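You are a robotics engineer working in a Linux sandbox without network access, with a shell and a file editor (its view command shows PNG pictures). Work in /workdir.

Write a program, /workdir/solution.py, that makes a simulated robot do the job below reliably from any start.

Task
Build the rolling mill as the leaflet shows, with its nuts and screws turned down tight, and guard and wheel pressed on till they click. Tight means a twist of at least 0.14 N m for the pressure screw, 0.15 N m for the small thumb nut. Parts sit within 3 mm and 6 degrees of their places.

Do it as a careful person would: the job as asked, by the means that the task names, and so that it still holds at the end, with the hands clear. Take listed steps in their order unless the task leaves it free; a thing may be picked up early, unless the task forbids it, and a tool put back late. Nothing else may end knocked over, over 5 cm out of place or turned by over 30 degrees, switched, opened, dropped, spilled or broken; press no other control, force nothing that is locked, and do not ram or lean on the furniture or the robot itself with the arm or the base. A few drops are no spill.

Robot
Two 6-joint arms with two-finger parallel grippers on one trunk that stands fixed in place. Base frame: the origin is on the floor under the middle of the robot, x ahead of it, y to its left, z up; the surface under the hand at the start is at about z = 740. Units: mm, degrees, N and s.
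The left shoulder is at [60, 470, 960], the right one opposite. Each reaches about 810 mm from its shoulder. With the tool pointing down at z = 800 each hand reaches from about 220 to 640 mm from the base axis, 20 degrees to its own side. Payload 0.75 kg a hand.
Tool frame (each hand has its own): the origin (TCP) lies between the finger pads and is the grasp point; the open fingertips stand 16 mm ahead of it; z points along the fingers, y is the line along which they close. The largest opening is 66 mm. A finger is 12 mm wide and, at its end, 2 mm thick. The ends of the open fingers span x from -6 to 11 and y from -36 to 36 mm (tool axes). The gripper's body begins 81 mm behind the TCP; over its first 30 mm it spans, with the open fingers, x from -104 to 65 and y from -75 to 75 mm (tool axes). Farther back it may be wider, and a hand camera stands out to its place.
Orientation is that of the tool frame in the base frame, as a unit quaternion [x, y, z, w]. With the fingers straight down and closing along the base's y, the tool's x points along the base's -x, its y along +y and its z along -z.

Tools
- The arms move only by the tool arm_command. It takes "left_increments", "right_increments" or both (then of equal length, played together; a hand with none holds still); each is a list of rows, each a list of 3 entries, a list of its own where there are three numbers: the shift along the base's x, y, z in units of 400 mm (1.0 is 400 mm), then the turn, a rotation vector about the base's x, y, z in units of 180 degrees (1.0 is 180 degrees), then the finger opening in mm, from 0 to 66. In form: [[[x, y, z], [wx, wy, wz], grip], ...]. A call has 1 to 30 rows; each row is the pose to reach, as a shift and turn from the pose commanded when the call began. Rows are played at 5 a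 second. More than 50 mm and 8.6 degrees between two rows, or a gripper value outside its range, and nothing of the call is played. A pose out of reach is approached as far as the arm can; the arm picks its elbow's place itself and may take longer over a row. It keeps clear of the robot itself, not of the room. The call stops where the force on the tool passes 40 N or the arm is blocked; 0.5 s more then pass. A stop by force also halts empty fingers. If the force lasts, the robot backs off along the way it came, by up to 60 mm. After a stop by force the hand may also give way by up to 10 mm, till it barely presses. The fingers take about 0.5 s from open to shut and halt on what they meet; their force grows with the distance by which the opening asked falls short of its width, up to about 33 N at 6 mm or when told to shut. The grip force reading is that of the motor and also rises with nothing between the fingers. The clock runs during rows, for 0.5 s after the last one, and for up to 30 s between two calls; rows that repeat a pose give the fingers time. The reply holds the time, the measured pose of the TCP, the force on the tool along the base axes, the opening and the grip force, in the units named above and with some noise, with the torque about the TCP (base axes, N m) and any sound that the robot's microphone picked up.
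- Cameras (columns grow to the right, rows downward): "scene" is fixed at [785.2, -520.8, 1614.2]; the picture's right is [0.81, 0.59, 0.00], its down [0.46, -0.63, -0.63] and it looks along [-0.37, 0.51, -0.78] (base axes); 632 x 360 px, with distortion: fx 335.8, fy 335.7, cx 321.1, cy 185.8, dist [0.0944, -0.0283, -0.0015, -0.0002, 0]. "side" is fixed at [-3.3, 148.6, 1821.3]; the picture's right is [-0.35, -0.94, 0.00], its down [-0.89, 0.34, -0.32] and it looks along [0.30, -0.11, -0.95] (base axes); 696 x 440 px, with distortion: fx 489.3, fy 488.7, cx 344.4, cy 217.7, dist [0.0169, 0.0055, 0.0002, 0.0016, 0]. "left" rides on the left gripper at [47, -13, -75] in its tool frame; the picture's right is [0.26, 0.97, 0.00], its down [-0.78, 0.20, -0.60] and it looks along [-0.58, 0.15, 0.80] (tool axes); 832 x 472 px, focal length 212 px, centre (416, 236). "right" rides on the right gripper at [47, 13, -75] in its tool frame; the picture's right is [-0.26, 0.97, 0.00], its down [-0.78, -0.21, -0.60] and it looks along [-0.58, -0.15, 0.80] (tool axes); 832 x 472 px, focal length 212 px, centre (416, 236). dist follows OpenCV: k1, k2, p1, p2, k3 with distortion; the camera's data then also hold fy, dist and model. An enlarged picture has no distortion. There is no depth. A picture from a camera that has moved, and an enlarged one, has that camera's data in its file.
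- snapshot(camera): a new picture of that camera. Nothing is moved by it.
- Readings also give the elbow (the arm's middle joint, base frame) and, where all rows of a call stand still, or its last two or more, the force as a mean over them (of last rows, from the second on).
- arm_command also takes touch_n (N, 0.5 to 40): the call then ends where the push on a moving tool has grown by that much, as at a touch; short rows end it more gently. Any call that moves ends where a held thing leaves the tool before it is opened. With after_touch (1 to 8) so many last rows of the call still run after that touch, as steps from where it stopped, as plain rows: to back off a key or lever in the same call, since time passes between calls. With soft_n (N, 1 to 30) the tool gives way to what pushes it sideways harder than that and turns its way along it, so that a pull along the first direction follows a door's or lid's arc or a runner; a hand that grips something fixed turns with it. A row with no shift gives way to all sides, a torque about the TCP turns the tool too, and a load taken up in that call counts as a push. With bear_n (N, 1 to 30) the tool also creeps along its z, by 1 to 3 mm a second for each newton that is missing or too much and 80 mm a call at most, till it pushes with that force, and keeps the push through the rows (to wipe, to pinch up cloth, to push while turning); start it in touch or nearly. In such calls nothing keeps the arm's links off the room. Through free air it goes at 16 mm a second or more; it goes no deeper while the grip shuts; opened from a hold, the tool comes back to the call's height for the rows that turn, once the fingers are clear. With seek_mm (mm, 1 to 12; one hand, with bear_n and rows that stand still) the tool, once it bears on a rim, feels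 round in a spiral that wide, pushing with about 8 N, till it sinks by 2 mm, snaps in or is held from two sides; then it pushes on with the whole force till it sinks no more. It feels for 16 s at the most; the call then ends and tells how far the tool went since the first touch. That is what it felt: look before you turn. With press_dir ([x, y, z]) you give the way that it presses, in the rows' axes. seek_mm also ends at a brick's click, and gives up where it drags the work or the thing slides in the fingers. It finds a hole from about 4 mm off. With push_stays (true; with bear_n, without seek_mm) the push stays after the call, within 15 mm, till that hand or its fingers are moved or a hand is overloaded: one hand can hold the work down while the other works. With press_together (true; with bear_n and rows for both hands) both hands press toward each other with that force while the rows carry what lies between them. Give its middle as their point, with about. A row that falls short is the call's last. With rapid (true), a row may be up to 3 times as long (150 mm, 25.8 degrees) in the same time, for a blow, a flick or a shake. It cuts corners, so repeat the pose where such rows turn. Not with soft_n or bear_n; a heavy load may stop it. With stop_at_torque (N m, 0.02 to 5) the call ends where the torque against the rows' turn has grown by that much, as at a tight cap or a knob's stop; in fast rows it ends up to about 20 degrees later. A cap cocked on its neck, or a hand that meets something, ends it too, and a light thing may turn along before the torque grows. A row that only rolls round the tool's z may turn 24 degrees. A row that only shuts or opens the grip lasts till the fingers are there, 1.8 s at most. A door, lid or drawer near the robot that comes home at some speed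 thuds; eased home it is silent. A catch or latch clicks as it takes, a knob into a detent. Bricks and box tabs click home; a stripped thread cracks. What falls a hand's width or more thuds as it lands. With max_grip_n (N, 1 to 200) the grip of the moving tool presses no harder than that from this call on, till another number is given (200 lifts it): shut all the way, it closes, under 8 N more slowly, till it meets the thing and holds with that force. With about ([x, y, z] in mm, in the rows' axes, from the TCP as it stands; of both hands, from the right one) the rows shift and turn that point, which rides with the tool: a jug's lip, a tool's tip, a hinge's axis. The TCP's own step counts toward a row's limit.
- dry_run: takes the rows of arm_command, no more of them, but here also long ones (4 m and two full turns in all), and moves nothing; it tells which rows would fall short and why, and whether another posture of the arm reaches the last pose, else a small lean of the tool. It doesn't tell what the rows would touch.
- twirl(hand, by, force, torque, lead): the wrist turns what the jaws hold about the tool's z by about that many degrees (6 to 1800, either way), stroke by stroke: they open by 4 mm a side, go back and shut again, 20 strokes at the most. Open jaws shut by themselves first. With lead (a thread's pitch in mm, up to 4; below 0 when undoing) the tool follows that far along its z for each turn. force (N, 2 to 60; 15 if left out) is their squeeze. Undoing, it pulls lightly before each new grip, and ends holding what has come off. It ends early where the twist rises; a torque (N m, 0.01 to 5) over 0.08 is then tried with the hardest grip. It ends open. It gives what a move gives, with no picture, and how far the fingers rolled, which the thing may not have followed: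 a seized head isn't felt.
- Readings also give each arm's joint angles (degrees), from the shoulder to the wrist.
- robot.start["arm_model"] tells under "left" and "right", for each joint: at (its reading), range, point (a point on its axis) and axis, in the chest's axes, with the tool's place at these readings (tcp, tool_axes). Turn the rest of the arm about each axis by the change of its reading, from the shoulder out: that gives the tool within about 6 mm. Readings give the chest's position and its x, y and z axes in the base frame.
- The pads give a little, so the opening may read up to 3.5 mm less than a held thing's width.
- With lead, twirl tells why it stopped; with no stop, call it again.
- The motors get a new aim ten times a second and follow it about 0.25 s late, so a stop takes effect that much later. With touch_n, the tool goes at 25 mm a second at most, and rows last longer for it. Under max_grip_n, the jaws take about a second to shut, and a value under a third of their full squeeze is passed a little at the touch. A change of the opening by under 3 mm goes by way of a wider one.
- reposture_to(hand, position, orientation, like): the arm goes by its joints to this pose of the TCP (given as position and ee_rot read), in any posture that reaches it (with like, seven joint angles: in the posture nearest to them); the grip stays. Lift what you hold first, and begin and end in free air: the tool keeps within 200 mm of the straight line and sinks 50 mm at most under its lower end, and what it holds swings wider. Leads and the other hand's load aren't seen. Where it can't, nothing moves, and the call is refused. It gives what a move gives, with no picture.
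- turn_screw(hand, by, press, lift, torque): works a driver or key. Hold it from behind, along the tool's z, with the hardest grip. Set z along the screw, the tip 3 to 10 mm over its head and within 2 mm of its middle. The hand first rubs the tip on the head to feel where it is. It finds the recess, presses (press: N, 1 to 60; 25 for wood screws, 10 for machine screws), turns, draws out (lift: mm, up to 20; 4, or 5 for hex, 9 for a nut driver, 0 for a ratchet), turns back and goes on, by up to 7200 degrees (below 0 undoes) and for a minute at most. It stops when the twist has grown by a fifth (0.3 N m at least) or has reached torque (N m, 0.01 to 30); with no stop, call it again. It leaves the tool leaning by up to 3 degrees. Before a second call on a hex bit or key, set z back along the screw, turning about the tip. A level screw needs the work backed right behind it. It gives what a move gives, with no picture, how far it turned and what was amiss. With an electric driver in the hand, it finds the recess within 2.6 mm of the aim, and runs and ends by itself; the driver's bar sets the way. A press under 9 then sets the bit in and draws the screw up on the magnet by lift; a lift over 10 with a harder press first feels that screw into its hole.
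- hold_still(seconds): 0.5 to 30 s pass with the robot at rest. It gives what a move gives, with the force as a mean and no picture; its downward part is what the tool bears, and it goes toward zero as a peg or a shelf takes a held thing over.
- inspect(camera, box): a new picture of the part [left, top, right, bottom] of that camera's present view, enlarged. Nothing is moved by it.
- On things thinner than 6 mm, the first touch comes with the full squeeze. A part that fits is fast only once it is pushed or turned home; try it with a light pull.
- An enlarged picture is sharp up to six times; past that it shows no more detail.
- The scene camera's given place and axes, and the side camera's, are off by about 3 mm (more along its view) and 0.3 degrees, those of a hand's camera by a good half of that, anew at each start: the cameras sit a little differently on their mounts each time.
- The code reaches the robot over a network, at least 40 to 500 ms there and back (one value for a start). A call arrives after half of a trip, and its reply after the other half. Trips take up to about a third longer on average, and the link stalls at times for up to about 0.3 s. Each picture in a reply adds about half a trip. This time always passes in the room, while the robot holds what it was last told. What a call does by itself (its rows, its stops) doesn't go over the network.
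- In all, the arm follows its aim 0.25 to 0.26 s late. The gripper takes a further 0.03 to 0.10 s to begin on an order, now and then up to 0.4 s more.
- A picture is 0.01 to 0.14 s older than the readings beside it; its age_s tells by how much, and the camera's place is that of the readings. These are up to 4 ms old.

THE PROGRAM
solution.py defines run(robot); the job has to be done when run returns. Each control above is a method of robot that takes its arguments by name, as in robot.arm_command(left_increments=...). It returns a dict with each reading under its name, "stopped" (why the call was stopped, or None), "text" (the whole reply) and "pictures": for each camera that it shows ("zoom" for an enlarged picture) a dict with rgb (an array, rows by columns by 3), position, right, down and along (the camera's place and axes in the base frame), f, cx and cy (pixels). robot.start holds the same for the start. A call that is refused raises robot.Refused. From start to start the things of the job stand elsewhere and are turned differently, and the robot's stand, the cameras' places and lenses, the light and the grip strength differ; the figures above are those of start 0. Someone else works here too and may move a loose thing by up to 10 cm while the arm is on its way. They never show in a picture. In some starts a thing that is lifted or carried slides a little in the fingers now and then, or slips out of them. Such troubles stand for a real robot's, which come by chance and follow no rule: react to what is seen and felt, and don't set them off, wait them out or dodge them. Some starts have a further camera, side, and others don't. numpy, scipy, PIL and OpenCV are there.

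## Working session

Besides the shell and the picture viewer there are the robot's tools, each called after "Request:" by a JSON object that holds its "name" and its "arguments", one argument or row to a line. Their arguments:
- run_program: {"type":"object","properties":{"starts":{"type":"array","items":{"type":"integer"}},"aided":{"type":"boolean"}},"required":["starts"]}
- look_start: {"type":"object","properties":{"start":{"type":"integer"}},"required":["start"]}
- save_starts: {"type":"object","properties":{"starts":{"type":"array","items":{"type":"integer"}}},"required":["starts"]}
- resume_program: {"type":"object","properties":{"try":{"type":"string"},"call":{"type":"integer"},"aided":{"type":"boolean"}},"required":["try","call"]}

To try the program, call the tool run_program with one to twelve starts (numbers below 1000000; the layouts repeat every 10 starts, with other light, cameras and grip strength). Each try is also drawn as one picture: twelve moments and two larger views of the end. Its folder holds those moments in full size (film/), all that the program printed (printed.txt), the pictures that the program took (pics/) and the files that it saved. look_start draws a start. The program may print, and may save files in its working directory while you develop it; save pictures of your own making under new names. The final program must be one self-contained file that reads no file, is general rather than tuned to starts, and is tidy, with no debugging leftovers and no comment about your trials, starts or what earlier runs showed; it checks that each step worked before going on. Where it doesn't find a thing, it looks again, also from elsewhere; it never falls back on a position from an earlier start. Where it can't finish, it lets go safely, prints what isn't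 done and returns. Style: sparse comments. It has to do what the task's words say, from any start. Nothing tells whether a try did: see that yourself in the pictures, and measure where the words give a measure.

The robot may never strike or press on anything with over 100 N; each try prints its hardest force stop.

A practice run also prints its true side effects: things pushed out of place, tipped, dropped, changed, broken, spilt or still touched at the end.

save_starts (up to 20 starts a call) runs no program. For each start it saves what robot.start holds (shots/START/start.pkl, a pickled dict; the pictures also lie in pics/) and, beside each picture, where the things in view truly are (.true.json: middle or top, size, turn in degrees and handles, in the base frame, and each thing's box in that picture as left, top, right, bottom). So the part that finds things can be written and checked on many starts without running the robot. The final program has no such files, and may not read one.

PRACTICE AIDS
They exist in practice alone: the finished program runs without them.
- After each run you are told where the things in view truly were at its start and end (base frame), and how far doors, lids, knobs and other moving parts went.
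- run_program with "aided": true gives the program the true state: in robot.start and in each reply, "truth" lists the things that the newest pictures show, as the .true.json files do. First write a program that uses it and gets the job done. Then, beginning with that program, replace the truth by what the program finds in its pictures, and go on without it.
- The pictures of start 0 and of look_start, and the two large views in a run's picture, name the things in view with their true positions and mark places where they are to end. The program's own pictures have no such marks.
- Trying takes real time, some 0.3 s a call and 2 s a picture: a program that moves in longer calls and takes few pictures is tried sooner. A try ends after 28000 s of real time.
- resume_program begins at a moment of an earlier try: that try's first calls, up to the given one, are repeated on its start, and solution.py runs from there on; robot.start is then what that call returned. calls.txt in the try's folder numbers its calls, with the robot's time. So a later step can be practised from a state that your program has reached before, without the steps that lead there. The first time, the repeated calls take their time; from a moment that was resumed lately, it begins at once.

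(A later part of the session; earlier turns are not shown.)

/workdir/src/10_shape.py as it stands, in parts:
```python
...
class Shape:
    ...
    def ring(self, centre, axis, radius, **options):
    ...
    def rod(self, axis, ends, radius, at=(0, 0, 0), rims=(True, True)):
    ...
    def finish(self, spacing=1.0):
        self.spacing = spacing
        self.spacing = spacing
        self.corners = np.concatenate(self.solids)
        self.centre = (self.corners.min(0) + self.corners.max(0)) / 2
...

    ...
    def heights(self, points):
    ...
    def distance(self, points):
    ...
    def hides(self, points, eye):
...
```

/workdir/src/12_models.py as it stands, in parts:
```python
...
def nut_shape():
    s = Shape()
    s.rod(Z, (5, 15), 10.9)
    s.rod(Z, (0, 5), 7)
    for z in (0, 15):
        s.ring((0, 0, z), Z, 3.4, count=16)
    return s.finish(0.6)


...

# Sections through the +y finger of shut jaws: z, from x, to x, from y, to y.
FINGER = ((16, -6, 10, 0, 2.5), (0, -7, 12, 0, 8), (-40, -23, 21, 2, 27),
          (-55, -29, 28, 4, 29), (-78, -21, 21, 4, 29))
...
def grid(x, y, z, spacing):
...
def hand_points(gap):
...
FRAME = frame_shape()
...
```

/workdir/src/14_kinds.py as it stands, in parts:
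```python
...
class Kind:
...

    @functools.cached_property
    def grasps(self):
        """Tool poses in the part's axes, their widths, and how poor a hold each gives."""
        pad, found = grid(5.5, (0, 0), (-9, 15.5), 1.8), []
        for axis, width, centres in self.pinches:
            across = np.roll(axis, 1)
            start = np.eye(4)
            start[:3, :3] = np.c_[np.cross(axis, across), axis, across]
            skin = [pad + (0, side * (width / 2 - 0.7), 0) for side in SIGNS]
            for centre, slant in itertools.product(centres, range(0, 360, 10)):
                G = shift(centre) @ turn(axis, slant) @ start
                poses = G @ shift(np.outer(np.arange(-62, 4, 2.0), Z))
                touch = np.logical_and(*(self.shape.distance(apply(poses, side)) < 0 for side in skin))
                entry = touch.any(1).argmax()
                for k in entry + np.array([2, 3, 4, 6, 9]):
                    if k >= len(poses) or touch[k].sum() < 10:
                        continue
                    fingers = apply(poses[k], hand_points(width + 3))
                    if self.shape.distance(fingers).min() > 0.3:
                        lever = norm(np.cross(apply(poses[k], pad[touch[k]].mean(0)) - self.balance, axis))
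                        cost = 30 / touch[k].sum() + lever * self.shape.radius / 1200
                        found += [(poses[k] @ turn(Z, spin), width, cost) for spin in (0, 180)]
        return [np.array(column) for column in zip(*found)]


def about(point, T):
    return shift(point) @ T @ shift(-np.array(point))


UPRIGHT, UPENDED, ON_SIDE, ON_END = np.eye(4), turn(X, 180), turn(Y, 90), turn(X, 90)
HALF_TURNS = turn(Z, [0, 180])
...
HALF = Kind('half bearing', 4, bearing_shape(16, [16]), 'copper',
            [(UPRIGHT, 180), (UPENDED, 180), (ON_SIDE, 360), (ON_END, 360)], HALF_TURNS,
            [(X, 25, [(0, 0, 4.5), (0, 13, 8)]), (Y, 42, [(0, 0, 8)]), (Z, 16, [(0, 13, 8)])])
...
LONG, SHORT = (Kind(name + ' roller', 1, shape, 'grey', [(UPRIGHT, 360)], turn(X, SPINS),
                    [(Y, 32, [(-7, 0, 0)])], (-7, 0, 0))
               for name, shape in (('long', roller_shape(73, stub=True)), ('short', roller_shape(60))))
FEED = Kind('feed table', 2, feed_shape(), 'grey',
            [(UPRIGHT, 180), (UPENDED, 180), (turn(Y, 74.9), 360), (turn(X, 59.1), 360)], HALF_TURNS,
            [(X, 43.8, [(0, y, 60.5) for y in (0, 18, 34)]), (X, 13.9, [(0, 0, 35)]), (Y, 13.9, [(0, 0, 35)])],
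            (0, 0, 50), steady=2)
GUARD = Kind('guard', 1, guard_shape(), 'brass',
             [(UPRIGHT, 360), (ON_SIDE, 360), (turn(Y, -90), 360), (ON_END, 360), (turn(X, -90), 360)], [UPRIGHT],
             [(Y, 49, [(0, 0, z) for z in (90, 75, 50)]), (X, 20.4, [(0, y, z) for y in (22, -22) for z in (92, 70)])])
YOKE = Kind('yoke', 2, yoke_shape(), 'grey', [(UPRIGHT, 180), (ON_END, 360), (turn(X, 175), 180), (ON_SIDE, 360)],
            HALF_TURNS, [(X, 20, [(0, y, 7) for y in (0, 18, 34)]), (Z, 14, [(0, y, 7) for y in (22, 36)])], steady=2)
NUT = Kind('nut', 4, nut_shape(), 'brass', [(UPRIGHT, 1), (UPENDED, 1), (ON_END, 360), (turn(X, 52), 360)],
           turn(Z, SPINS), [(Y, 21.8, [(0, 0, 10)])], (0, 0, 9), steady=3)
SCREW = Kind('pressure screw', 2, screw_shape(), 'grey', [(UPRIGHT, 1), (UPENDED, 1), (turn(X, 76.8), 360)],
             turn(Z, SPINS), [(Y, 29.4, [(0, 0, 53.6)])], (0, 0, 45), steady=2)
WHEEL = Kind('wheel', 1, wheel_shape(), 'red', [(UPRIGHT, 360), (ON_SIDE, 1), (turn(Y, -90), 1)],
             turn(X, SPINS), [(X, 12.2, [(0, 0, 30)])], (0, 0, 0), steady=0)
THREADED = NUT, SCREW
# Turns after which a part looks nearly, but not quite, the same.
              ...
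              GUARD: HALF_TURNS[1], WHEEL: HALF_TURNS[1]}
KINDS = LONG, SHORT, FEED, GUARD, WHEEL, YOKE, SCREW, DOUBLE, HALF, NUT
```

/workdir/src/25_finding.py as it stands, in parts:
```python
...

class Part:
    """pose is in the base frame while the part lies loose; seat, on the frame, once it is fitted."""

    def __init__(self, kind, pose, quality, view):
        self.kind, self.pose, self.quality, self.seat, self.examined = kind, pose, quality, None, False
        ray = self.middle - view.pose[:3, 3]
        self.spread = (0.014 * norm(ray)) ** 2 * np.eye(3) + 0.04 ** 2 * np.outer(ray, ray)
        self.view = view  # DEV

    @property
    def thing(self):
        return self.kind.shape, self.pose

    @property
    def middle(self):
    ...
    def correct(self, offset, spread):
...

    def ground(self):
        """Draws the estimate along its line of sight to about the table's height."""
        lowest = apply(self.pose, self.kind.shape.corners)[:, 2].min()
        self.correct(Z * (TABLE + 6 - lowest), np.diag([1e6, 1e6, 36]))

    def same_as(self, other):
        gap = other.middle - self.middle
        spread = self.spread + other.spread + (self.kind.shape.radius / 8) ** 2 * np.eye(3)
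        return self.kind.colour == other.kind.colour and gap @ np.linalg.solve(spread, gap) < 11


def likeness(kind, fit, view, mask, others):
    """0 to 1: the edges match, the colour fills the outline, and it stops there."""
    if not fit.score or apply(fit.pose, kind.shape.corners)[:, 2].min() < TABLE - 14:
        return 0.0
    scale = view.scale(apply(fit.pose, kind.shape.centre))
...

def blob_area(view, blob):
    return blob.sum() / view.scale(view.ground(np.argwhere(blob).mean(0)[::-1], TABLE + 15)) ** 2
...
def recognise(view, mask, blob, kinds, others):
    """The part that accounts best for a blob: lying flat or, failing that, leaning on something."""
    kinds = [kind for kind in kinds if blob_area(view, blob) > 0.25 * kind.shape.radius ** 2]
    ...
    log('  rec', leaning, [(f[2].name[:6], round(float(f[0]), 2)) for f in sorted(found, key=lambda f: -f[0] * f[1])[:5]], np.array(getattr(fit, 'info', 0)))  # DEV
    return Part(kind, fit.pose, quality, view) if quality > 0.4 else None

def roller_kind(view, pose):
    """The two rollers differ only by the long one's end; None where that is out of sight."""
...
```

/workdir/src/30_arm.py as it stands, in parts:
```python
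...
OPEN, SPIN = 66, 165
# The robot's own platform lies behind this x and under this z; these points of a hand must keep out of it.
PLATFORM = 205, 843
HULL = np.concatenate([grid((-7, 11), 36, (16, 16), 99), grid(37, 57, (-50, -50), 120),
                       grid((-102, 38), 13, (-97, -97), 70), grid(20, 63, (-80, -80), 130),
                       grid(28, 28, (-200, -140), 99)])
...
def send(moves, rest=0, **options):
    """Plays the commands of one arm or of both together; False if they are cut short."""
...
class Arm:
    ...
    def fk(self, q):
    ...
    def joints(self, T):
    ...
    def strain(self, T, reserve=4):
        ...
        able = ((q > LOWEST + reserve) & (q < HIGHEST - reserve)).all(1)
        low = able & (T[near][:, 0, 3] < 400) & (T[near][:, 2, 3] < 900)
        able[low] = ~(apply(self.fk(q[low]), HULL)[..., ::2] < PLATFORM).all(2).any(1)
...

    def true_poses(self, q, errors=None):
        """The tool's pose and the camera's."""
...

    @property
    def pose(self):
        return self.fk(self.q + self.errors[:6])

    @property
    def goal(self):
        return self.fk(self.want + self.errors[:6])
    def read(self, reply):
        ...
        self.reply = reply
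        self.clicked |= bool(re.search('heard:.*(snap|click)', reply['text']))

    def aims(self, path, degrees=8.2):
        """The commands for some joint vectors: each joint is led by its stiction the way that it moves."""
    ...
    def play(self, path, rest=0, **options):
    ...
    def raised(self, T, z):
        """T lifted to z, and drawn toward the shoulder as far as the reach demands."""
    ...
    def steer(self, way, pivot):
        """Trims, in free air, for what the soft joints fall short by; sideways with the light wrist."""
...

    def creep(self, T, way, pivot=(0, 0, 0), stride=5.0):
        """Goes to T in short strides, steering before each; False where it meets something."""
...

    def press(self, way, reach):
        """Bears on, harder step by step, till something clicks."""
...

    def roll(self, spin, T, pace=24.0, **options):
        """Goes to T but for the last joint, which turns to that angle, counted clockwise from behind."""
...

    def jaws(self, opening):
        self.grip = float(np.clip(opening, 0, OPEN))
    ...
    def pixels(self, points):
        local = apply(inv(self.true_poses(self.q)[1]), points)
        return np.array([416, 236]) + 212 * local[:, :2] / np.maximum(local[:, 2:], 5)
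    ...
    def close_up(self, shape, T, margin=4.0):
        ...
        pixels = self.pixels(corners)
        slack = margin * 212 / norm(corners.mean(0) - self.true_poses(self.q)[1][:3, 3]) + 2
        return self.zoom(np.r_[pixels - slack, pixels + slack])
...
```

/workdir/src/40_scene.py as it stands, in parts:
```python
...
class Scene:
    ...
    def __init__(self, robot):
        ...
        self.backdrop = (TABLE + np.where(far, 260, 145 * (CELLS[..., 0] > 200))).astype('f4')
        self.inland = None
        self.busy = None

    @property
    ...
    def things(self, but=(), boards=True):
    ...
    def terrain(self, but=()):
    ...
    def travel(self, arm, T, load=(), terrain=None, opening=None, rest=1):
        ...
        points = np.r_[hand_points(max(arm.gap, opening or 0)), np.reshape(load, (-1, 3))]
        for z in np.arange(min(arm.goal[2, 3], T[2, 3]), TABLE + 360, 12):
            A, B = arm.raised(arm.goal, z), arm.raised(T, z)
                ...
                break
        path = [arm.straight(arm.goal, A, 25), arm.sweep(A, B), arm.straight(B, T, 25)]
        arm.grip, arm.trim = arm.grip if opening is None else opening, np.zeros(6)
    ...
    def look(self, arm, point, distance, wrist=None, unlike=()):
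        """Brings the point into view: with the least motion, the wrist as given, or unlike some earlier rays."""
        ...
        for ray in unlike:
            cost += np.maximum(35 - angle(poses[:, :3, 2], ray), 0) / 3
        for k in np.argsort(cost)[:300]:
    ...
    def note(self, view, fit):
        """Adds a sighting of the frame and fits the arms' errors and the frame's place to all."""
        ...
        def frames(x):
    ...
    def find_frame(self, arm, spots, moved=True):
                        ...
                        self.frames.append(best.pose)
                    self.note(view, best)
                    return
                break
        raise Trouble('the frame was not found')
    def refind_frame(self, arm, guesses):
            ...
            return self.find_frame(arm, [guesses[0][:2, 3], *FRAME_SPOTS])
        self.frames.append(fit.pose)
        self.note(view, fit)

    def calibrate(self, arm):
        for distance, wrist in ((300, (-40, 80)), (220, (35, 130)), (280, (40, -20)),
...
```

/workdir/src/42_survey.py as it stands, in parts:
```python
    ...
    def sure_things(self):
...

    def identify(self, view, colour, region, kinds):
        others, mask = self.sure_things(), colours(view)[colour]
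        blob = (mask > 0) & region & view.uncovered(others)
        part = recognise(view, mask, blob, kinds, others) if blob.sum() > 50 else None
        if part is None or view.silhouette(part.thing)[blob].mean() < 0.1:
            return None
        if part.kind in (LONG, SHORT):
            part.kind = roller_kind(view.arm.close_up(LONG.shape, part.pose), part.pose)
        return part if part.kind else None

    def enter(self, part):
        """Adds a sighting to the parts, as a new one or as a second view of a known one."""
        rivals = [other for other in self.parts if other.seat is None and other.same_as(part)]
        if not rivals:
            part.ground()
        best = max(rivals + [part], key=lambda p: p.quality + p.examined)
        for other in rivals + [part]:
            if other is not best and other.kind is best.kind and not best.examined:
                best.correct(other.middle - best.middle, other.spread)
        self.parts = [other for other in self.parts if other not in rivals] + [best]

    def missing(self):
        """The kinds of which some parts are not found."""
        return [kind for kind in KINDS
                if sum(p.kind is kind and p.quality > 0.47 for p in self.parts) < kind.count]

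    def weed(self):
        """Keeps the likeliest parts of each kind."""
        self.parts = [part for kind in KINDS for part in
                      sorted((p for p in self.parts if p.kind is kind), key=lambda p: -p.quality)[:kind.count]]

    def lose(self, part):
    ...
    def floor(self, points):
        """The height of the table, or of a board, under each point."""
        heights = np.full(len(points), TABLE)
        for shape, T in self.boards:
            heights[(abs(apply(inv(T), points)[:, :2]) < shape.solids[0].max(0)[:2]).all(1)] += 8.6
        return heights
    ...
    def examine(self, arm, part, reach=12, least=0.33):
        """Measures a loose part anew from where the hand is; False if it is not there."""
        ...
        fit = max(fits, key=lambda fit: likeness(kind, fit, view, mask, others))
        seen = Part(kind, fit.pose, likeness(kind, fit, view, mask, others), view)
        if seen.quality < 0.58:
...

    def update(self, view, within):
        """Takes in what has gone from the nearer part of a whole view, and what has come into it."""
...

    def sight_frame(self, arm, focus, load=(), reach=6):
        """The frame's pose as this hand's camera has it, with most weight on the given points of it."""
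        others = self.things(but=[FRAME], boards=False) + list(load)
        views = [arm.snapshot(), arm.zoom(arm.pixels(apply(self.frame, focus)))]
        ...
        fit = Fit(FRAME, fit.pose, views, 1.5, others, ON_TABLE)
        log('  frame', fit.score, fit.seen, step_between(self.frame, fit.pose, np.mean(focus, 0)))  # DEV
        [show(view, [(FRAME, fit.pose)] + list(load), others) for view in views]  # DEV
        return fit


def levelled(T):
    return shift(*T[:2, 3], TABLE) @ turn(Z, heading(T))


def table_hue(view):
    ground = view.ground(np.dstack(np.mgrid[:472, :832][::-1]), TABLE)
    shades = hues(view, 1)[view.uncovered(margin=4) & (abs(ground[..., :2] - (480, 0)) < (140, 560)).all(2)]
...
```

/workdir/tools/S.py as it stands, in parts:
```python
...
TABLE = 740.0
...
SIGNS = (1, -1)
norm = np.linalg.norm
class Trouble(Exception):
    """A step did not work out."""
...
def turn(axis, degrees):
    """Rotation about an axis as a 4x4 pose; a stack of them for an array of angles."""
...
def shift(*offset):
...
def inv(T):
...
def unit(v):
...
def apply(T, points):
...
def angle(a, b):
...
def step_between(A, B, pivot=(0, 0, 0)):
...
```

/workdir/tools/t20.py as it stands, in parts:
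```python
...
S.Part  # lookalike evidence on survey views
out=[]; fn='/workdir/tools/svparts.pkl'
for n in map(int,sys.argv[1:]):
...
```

```bash
cd /workdir; cp -r src old/src_036; cat > /tmp/e.py <<'EOF'
import sys; sys.path.insert(0,'/workdir/tools')
from ed import *
sub('10_shape.py','''        self.spacing = spacing
        self.spacing = spacing
''','''        self.spacing = spacing
''')
sub('12_models.py','''    s.rod(Z, (5, 15), 10.9)
    s.rod(Z, (0, 5), 7)
    for z in (0, 15):
        s.ring((0, 0, z), Z, 3.4, count=16)''','''    s.rod(Z, (4.8, 15), 11.22)
    s.rod(Z, (0, 4.8), 7.2)
    for z in (0, 15):
        s.ring((0, 0, z), Z, 3.5, count=16)''')
sub('12_models.py','''FINGER = ((16, -6, 10, 0, 2.5),''','''FINGER = ((16, -3, 10.5, 0, 2.5),''')
sub('12_models.py','''# Sections through the +y''','''# The middle of the pads, and the places round a hand's camera, in the tool's axes.
PAD = np.array([4.0, 0, 0])
EYES = np.array([(x, y, -75) for x in (37, 57) for y in (13, -13)])
# Sections through the +y''')
between('14_kinds.py','''    @functools.cached_property
    def grasps(self):''','''def about(point, T):''','''    @functools.cached_property
    def grasps(self):
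        """Tool poses in the part's axes, their widths, how poor a hold each gives, and if it hides the part's foot."""
        pad, found = grid(5.5, (0, 0), (-9, 15.5), 1.8), []
        for axis, width, centres in self.pinches:
            across = np.roll(axis, 1)
            start = np.eye(4)
            start[:3, :3] = np.c_[np.cross(axis, across), axis, across]
            skin = [pad + (0, side * (width / 2 - 0.7), 0) for side in SIGNS]
            for centre, slant in itertools.product(centres, range(0, 360, 10)):
                poses = shift(centre) @ turn(axis, slant) @ start @ shift(np.outer(np.arange(-62, 4, 2.0), Z))
                touch = np.logical_and(*(self.shape.distance(apply(poses, side)) < 0 for side in skin))
                for k in touch.any(1).argmax() + np.array([2, 3, 4, 6, 9]):
                    if k >= len(poses) or touch[k].sum() < 10:
                        continue
                    lever = norm(np.cross(apply(poses[k], pad[touch[k]].mean(0)) - self.balance, axis))
                    cost = 30 / touch[k].sum() + lever * self.shape.radius / 1200
                    found += [(tool, width, cost, self.hides_foot(tool)) for tool in poses[k] @ HALF_TURNS @ shift(-PAD)
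                              if self.shape.distance(apply(tool, hand_points(width + 3))).min() > 0.3]
        return [np.array(column) for column in zip(*found)]

    def hides_foot(self, tool):
        if self not in TALL:
            return False
        foot = self.shape.points[self.shape.points[:, 2] < 1]
        return np.any([self.shape.hides(foot, eye) for eye in apply(tool, EYES)], 0).mean() > 0.85


''')
sub('14_kinds.py','[(Y, 21.8, [(0, 0, 10)])]','[(Y, 22.3, [(0, 0, 10)])]')
sub('14_kinds.py','''(0, 0, 45), steady=2)''','''(0, 0, 45), steady=3)''')
between('14_kinds.py','''THREADED = NUT, SCREW''','''KINDS = LONG''','''THREADED, TALL, SNAPPING = (NUT, SCREW), (FEED, GUARD, SCREW), (GUARD, WHEEL)
# Turns after which a part looks nearly, but not quite, the same, and which of its axes they reverse.
LOOKALIKES = {HALF: (about((0, 0, 8), UPENDED), 2), YOKE: (about((0, 0, 7), UPENDED), 2),
              NUT: (about((0, 0, 10), UPENDED), 2), GUARD: (HALF_TURNS[1], 0), WHEEL: (HALF_TURNS[1], 0)}
''')

between('25_finding.py','''class Part:''','''    @property
    def thing(self):''','''class Part:
    """pose is in the base frame while the part lies loose; seat, on the frame, once it is fitted.

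    lead is the evidence that it lies this way round rather than as its lookalike.
    """

    def __init__(self, kind, pose, quality, view, lead=0.0):
        self.kind, self.pose, self.quality, self.lead = kind, pose, quality, lead
        self.seat, self.examined, self.way_out = None, False, 40 * Z
        ray = self.middle - view.pose[:3, 3]
        self.spread = (0.014 * norm(ray)) ** 2 * np.eye(3) + 0.04 ** 2 * np.outer(ray, ray)
        self.view = view  # DEV

''')
between('25_finding.py','''    def ground(self):''','''    def same_as(self, other):''','''    def ground(self):
        """Draws the estimate along its line of sight to about the table's height."""
        if self.kind not in (LONG, SHORT):
            lowest = apply(self.pose, self.kind.shape.corners)[:, 2].min()
            self.correct(Z * (TABLE + 6 - lowest), np.diag([1e6, 1e6, 36]))

    def belief(self, pose):
        """What speaks for that pose being the right way round, or against it."""
        if self.kind not in LOOKALIKES:
            return 0.0
        axis = LOOKALIKES[self.kind][1]
        alike = self.pose[:3, axis] @ pose[:3, axis]
        return min(self.lead, 60) * np.sign(alike) * (abs(alike) > 0.7)

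''')
between('25_finding.py','''def likeness(''','''def blob_area(''','''def righted(kind, fit, view, others, belief=0.0):
    """The fit or that of its lookalike, whichever has more to show for itself, and by how much."""
    if kind not in LOOKALIKES:
        return fit, np.inf
    rival = Fit(kind.shape, fit.pose @ LOOKALIKES[kind][0], [view], 2, others)
    lead = fit.evidence - rival.evidence + belief
    log('   righted', kind.name, fit.evidence - rival.evidence, belief)  # DEV
    return fit if lead >= 0 else rival, abs(lead)


def likeness(kind, fit, view, mask, others, in_sight=0.85):
    """0 to 1: the edges match, the colour fills the outline, and it stops there."""
    if not fit.score or apply(fit.pose, kind.shape.corners)[:, 2].min() < TABLE - 14:
        return 0.0
    scale = view.scale(apply(fit.pose, kind.shape.centre))
    body = view.silhouette((kind.shape, fit.pose))
    free = view.uncovered(others)
    inside = (body > 0) & free
    around = (grown(body, 3.5 * scale) > grown(body, scale)) & free
    if not inside.any() or not around.any():
        return 0.0
    fit.info = (fit.score, mask[inside].mean(), mask[around].mean(), fit.seen)  # DEV
    return fit.score * np.sqrt(mask[inside].mean()) * (1 - mask[around].mean()) * min(fit.seen / in_sight, 1)


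''')
sub('25_finding.py','''    return Part(kind, fit.pose, quality, view) if quality > 0.4 else None''','''    return (kind, fit, quality) if quality > 0.4 else None''')
sub('25_finding.py','''"""The part that accounts best for a blob: lying flat or, failing that, leaning on something."""''','''"""The kind, fit and likeness that account best for a blob: lying flat or, failing that, leaning."""''')

between('42_survey.py','''    def identify(self''','''    def missing(self):''','''    def identify(self, view, colour, region, kinds):
        others, mask = self.sure_things(), colours(view)[colour]
        blob = (mask > 0) & region & view.uncovered(others)
        found = recognise(view, mask, blob, kinds, others) if blob.sum() > 50 else None
        if found is None:
            return None
        kind, fit, quality = found
        if view.silhouette((kind.shape, fit.pose))[blob].mean() < 0.1:
            return None
        if kind in (LONG, SHORT):
            kind = roller_kind(view.arm.close_up(LONG.shape, fit.pose), fit.pose)
        if kind is None or quality < 0.5 and kind not in self.missing():
            return None
        fit, lead = righted(kind, fit, view, others)
        return Part(kind, fit.pose, quality, view, lead)

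    def enter(self, part):
        """Adds a sighting to the parts, as a new one or as a second view of a known one."""
        rivals = [other for other in self.parts if other.seat is None and other.same_as(part)]
        if not rivals:
            part.ground()
        best = max(rivals + [part], key=lambda p: p.quality + p.examined)
        for other in rivals + [part]:
            if other is not best and other.kind is best.kind and not best.examined:
                best.correct(other.middle - best.middle, other.spread)
                best.lead += other.belief(best.pose)
        if best.lead < 0:
            best.pose, best.lead = best.pose @ LOOKALIKES[best.kind][0], -best.lead
        self.parts = [other for other in self.parts if other not in rivals] + [best]

''')
between('42_survey.py','''        seen = Part(kind, fit.pose, likeness(''','''    def update(self, view, within):''','''        quality = likeness(kind, fit, view, mask, others)
        again = recognise(view, mask, blob, [kind], others) if quality < 0.58 else None
        if again and again[2] > 1.1 * quality:
            _, fit, quality = again
        log('  examine', kind.name, quality, np.array(getattr(fit, 'info', 0)), step_between(part.pose, fit.pose, kind.shape.centre))  # DEV
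        if quality < least:
            show(view, [(kind.shape, fit.pose)], others)  # DEV
            return False
        fit, part.lead = righted(kind, fit, view, others, part.belief(fit.pose))
        part.pose, part.spread = fit.pose, Part(kind, fit.pose, quality, view).spread
        part.quality, part.examined = max(quality, 0.6), True
        show(view, [part.thing], others)  # DEV
        return True

    def make_sure(self, arm, part):
        """Looks at a part from other sides while it is in doubt which way round it lies."""
        unlike = [part.middle - arm.camera[:3, 3]]
        while part.kind in LOOKALIKES and part.lead < 10 + part.kind.shape.radius / 3 and len(unlike) < 3:
            if not self.look(arm, part.middle, 130 + part.kind.shape.radius, unlike=unlike):
                break
            unlike.append(part.middle - arm.camera[:3, 3])
            self.examine(arm, part, least=0.45)
        return len(unlike) == 1

''')
between('42_survey.py','''        log('  frame', fit.score''','''def levelled(T):''','''        log('  frame', fit.score, fit.seen, step_between(self.frame, fit.pose, np.mean(focus, 0)))  # DEV
        [show(view, [(FRAME, fit.pose)] + list(load), others) for view in views]  # DEV
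        self.unsure = fit.score < 0.55
        if fit.score < 0.35:
            raise Trouble('the frame is not where it was')
        if fit.score > 0.65 and norm(step_between(self.frame, fit.pose)[2:5]) > 4:
            self.frames.append(levelled(fit.pose))
        return fit.pose


''')
sub('42_survey.py','''def sight_frame(self, arm, focus, load=(), reach=6):''','''def sight_frame(self, arm, focus, reach=6):''')
sub('42_survey.py','''others = self.things(but=[FRAME], boards=False) + list(load)''','''others = self.things(but=[FRAME], boards=False)''')
sub('42_survey.py','''[(FRAME, fit.pose)] + list(load), others)''','''[(FRAME, fit.pose)], others)''')
sub('42_survey.py','''        heights = np.full(len(points), TABLE)
        for shape, T in self.boards:
            heights[(abs(apply(inv(T), points)[:, :2]) < shape.solids[0].max(0)[:2]).all(1)] += 8.6''','''        heights = np.full(points.shape[:-1], TABLE)
        for shape, T in self.boards:
            heights[(abs((points[..., :2] - T[:2, 3]) @ T[:2, :2]) < shape.solids[0].max(0)[:2]).all(-1)] += 8.6''')
sub('40_scene.py','''        self.inland = None
        self.busy = None
''','''        self.inland, self.busy, self.unsure = None, None, False
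''')
between('40_scene.py','''        for z in np.arange(min(arm.goal[2, 3]''','''        path = [arm.straight''','''        far = norm(T[:2, 3] - arm.goal[:2, 3]) > 120
        for z in np.arange(min(arm.goal[2, 3], T[2, 3]), TABLE + 360, 12):
            A, B = arm.raised(arm.goal, z), arm.raised(T, z)
            across = arm.fk(np.linspace(arm.joints(A), arm.joints(B), 30) + arm.errors[:6])
            if terrain.room(across, points, 14).min() > 16 and apply(across, points)[..., 2].min() > TABLE + 75 * far:
                break
''')
sub('40_scene.py','''            cost += np.maximum(35 - angle(poses[:, :3, 2], ray), 0) / 3''','''            cost += np.maximum(35 - angle(point - apply(poses, arm.given_mount[:3, 3]), ray), 0) / 3''')
sub('40_scene.py','''                    self.note(view, best)
                    return''','''                    self.note(view, best)
                    self.unsure = False
                    return''')
sub('40_scene.py','''        self.frames.append(fit.pose)
        self.note(view, fit)
''','''        self.frames.append(fit.pose)
        self.note(view, fit)
        self.unsure = False
''')

# ---- arm
sub('30_arm.py','''# The robot's own platform lies behind this x and under this z; these points of a hand must keep out of it.
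PLATFORM = 205, 843''','''# The robot's own platform lies behind this x and under this z; these points of a hand must keep out of it,
# and within SIDEWAYS of the middle.
PLATFORM, SIDEWAYS = (205, 843), 670''')
between('30_arm.py','''        low = able & (T[near]''','''    def true_poses(''','''        (x, y, z), hemmed = T[near][:, :3, 3].T, np.zeros(len(q))
        tight = able & ((x < 400) & (z < 900) | (abs(y) > 420))
        hull = apply(self.fk(q[tight]), HULL)
        out = abs(hull[..., 1]).max(1, initial=0) - SIDEWAYS
        able[tight] = ~(hull[..., ::2] < PLATFORM).all(2).any(1) & (out < 0)
        hemmed[tight] = (np.maximum(out + 70, 0) / 30) ** 2
        cost[near] = np.where(able, (stretch[near] / 22) ** 2 + bent + hemmed, np.inf)
        return cost

''')
sub('30_arm.py','''    @property
    def goal(self):''','''    @property
    def camera(self):
        return self.true_poses(self.q)[1]

    @property
    def goal(self):''')
sub('30_arm.py','''apply(inv(self.true_poses(self.q)[1]), points)''','''apply(inv(self.camera), points)''')
sub('30_arm.py','''self.true_poses(self.q)[1][:3, 3]) + 2''','''self.camera[:3, 3]) + 2''')
sub('30_arm.py','''        self.clicked |= bool(re.search('heard:.*(snap|click)', reply['text']))''','''        for sound in re.findall(r'\\b(snap|click|pop)', ' '.join(re.findall('heard:.*', reply['text']))):
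            self.clicked = sound != 'pop\'''')
between('30_arm.py','''    def creep(self''','''    def press(self''','''    def creep(self, T, way, pivot=PAD, stride=5.0, within=1.2):
        """Goes to T in short strides, steering before each; False where it is held up."""
        poses = blend(self.goal, T, int(norm(step_between(self.goal, T)[3:]) / stride) + 1)
        for k, pose in enumerate(poses, 1):
            for _ in range(4):
                self.steer(way, pivot)
                if not self.play([self.joints(pose)], rest=1):
                    return False
                miss = step_between(self.pose, self.goal, pivot)[3:]
                log('    creep', step_between(self.goal, self.pose, pivot), self.force)  # DEV
                if miss @ way < 4 if k < len(poses) else miss @ way < 2.5 and norm(np.cross(miss, way)) < within:
                    break
            if miss @ way > 4:
                return False
        return True

    def home_in(self, pivot):
        """In free air: brings a tool that has drifted back onto its goal."""
        for attempt in range(4):
            miss = step_between(self.pose, self.goal, pivot)[3:]
            if norm(miss[:2]) < 2 and abs(miss[2]) < 2:
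                break
            log('    home', miss)  # DEV
            short = (self.want - self.q)[:3]
            self.slack[:3] = np.sign(short) * (abs(short) > 0.12)
            if attempt:
                self.steer(Z, pivot)
            self.play([self.want], rest=1)

    def aside(self, offsets, pivot):
        """The bends of the wrist that shift a point of the tool by those offsets, as far as they can."""
        bends = np.zeros((len(offsets), 6))
        slopes = self.slopes(pivot)[3:, 3:5]
        bends[:, 3:5] = offsets @ slopes @ np.linalg.inv(slopes.T @ slopes + 0.3 * np.eye(2))
        return bends

    def wiggle(self, way, pivot):
        """Circles a point of the tool across way, wider and wider, and comes back to the middle."""
        across = unit(np.cross(way, self.goal[:3, 1] + self.goal[:3, 0] / 2))
        offsets = apply(turn(way, np.arange(15) * 60), across) * np.r_[np.linspace(1, 3, 14), 0][:, None]
        self.play(self.want + self.aside(offsets, pivot), rest=1)

''')
between('30_arm.py','''    def roll(self''','''    def jaws(self''','''    def roll(self, spin, T, pivot, pace=24.0, **options):
        """Turns the last joint to that angle, clockwise from behind, with the pivot kept where T has it."""
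        path = np.tile(self.joints(T), (int(abs(self.sign * spin - self.want[5]) / pace) + 1, 1))
        path[:, 5] = np.linspace(self.want[5], self.sign * spin, len(path) + 1)[1:]
        path += self.aside(apply(T, pivot) - apply(self.fk(path + self.errors[:6]), pivot), (0, 0, pivot[2]))
        self.want, self.slack = np.r_[path[0, :3], self.want[3:]], self.slack * (0, 0, 0, 1, 1, 1)
        return send({self: self.aims(path, 25.2)}, rapid=True, **options)

''')
EOF
cat tools/ed.py; python3 /tmp/e.py
```

```text
def sub(f,a,b,n=1):
    f='/workdir/src/'+f if not f.startswith('/') else f
    t=open(f).read(); assert a in t,(f,a); open(f,'w').write(t.replace(a,b,n))
def between(f,a,b,new):
    """replace from the start of a up to (not including) b; b=None: to the end"""
    f='/workdir/src/'+f; t=open(f).read(); i=t.index(a); j=len(t) if b is None else t.index(b,i+1); open(f,'w').write(t[:i]+new+t[j:])
```

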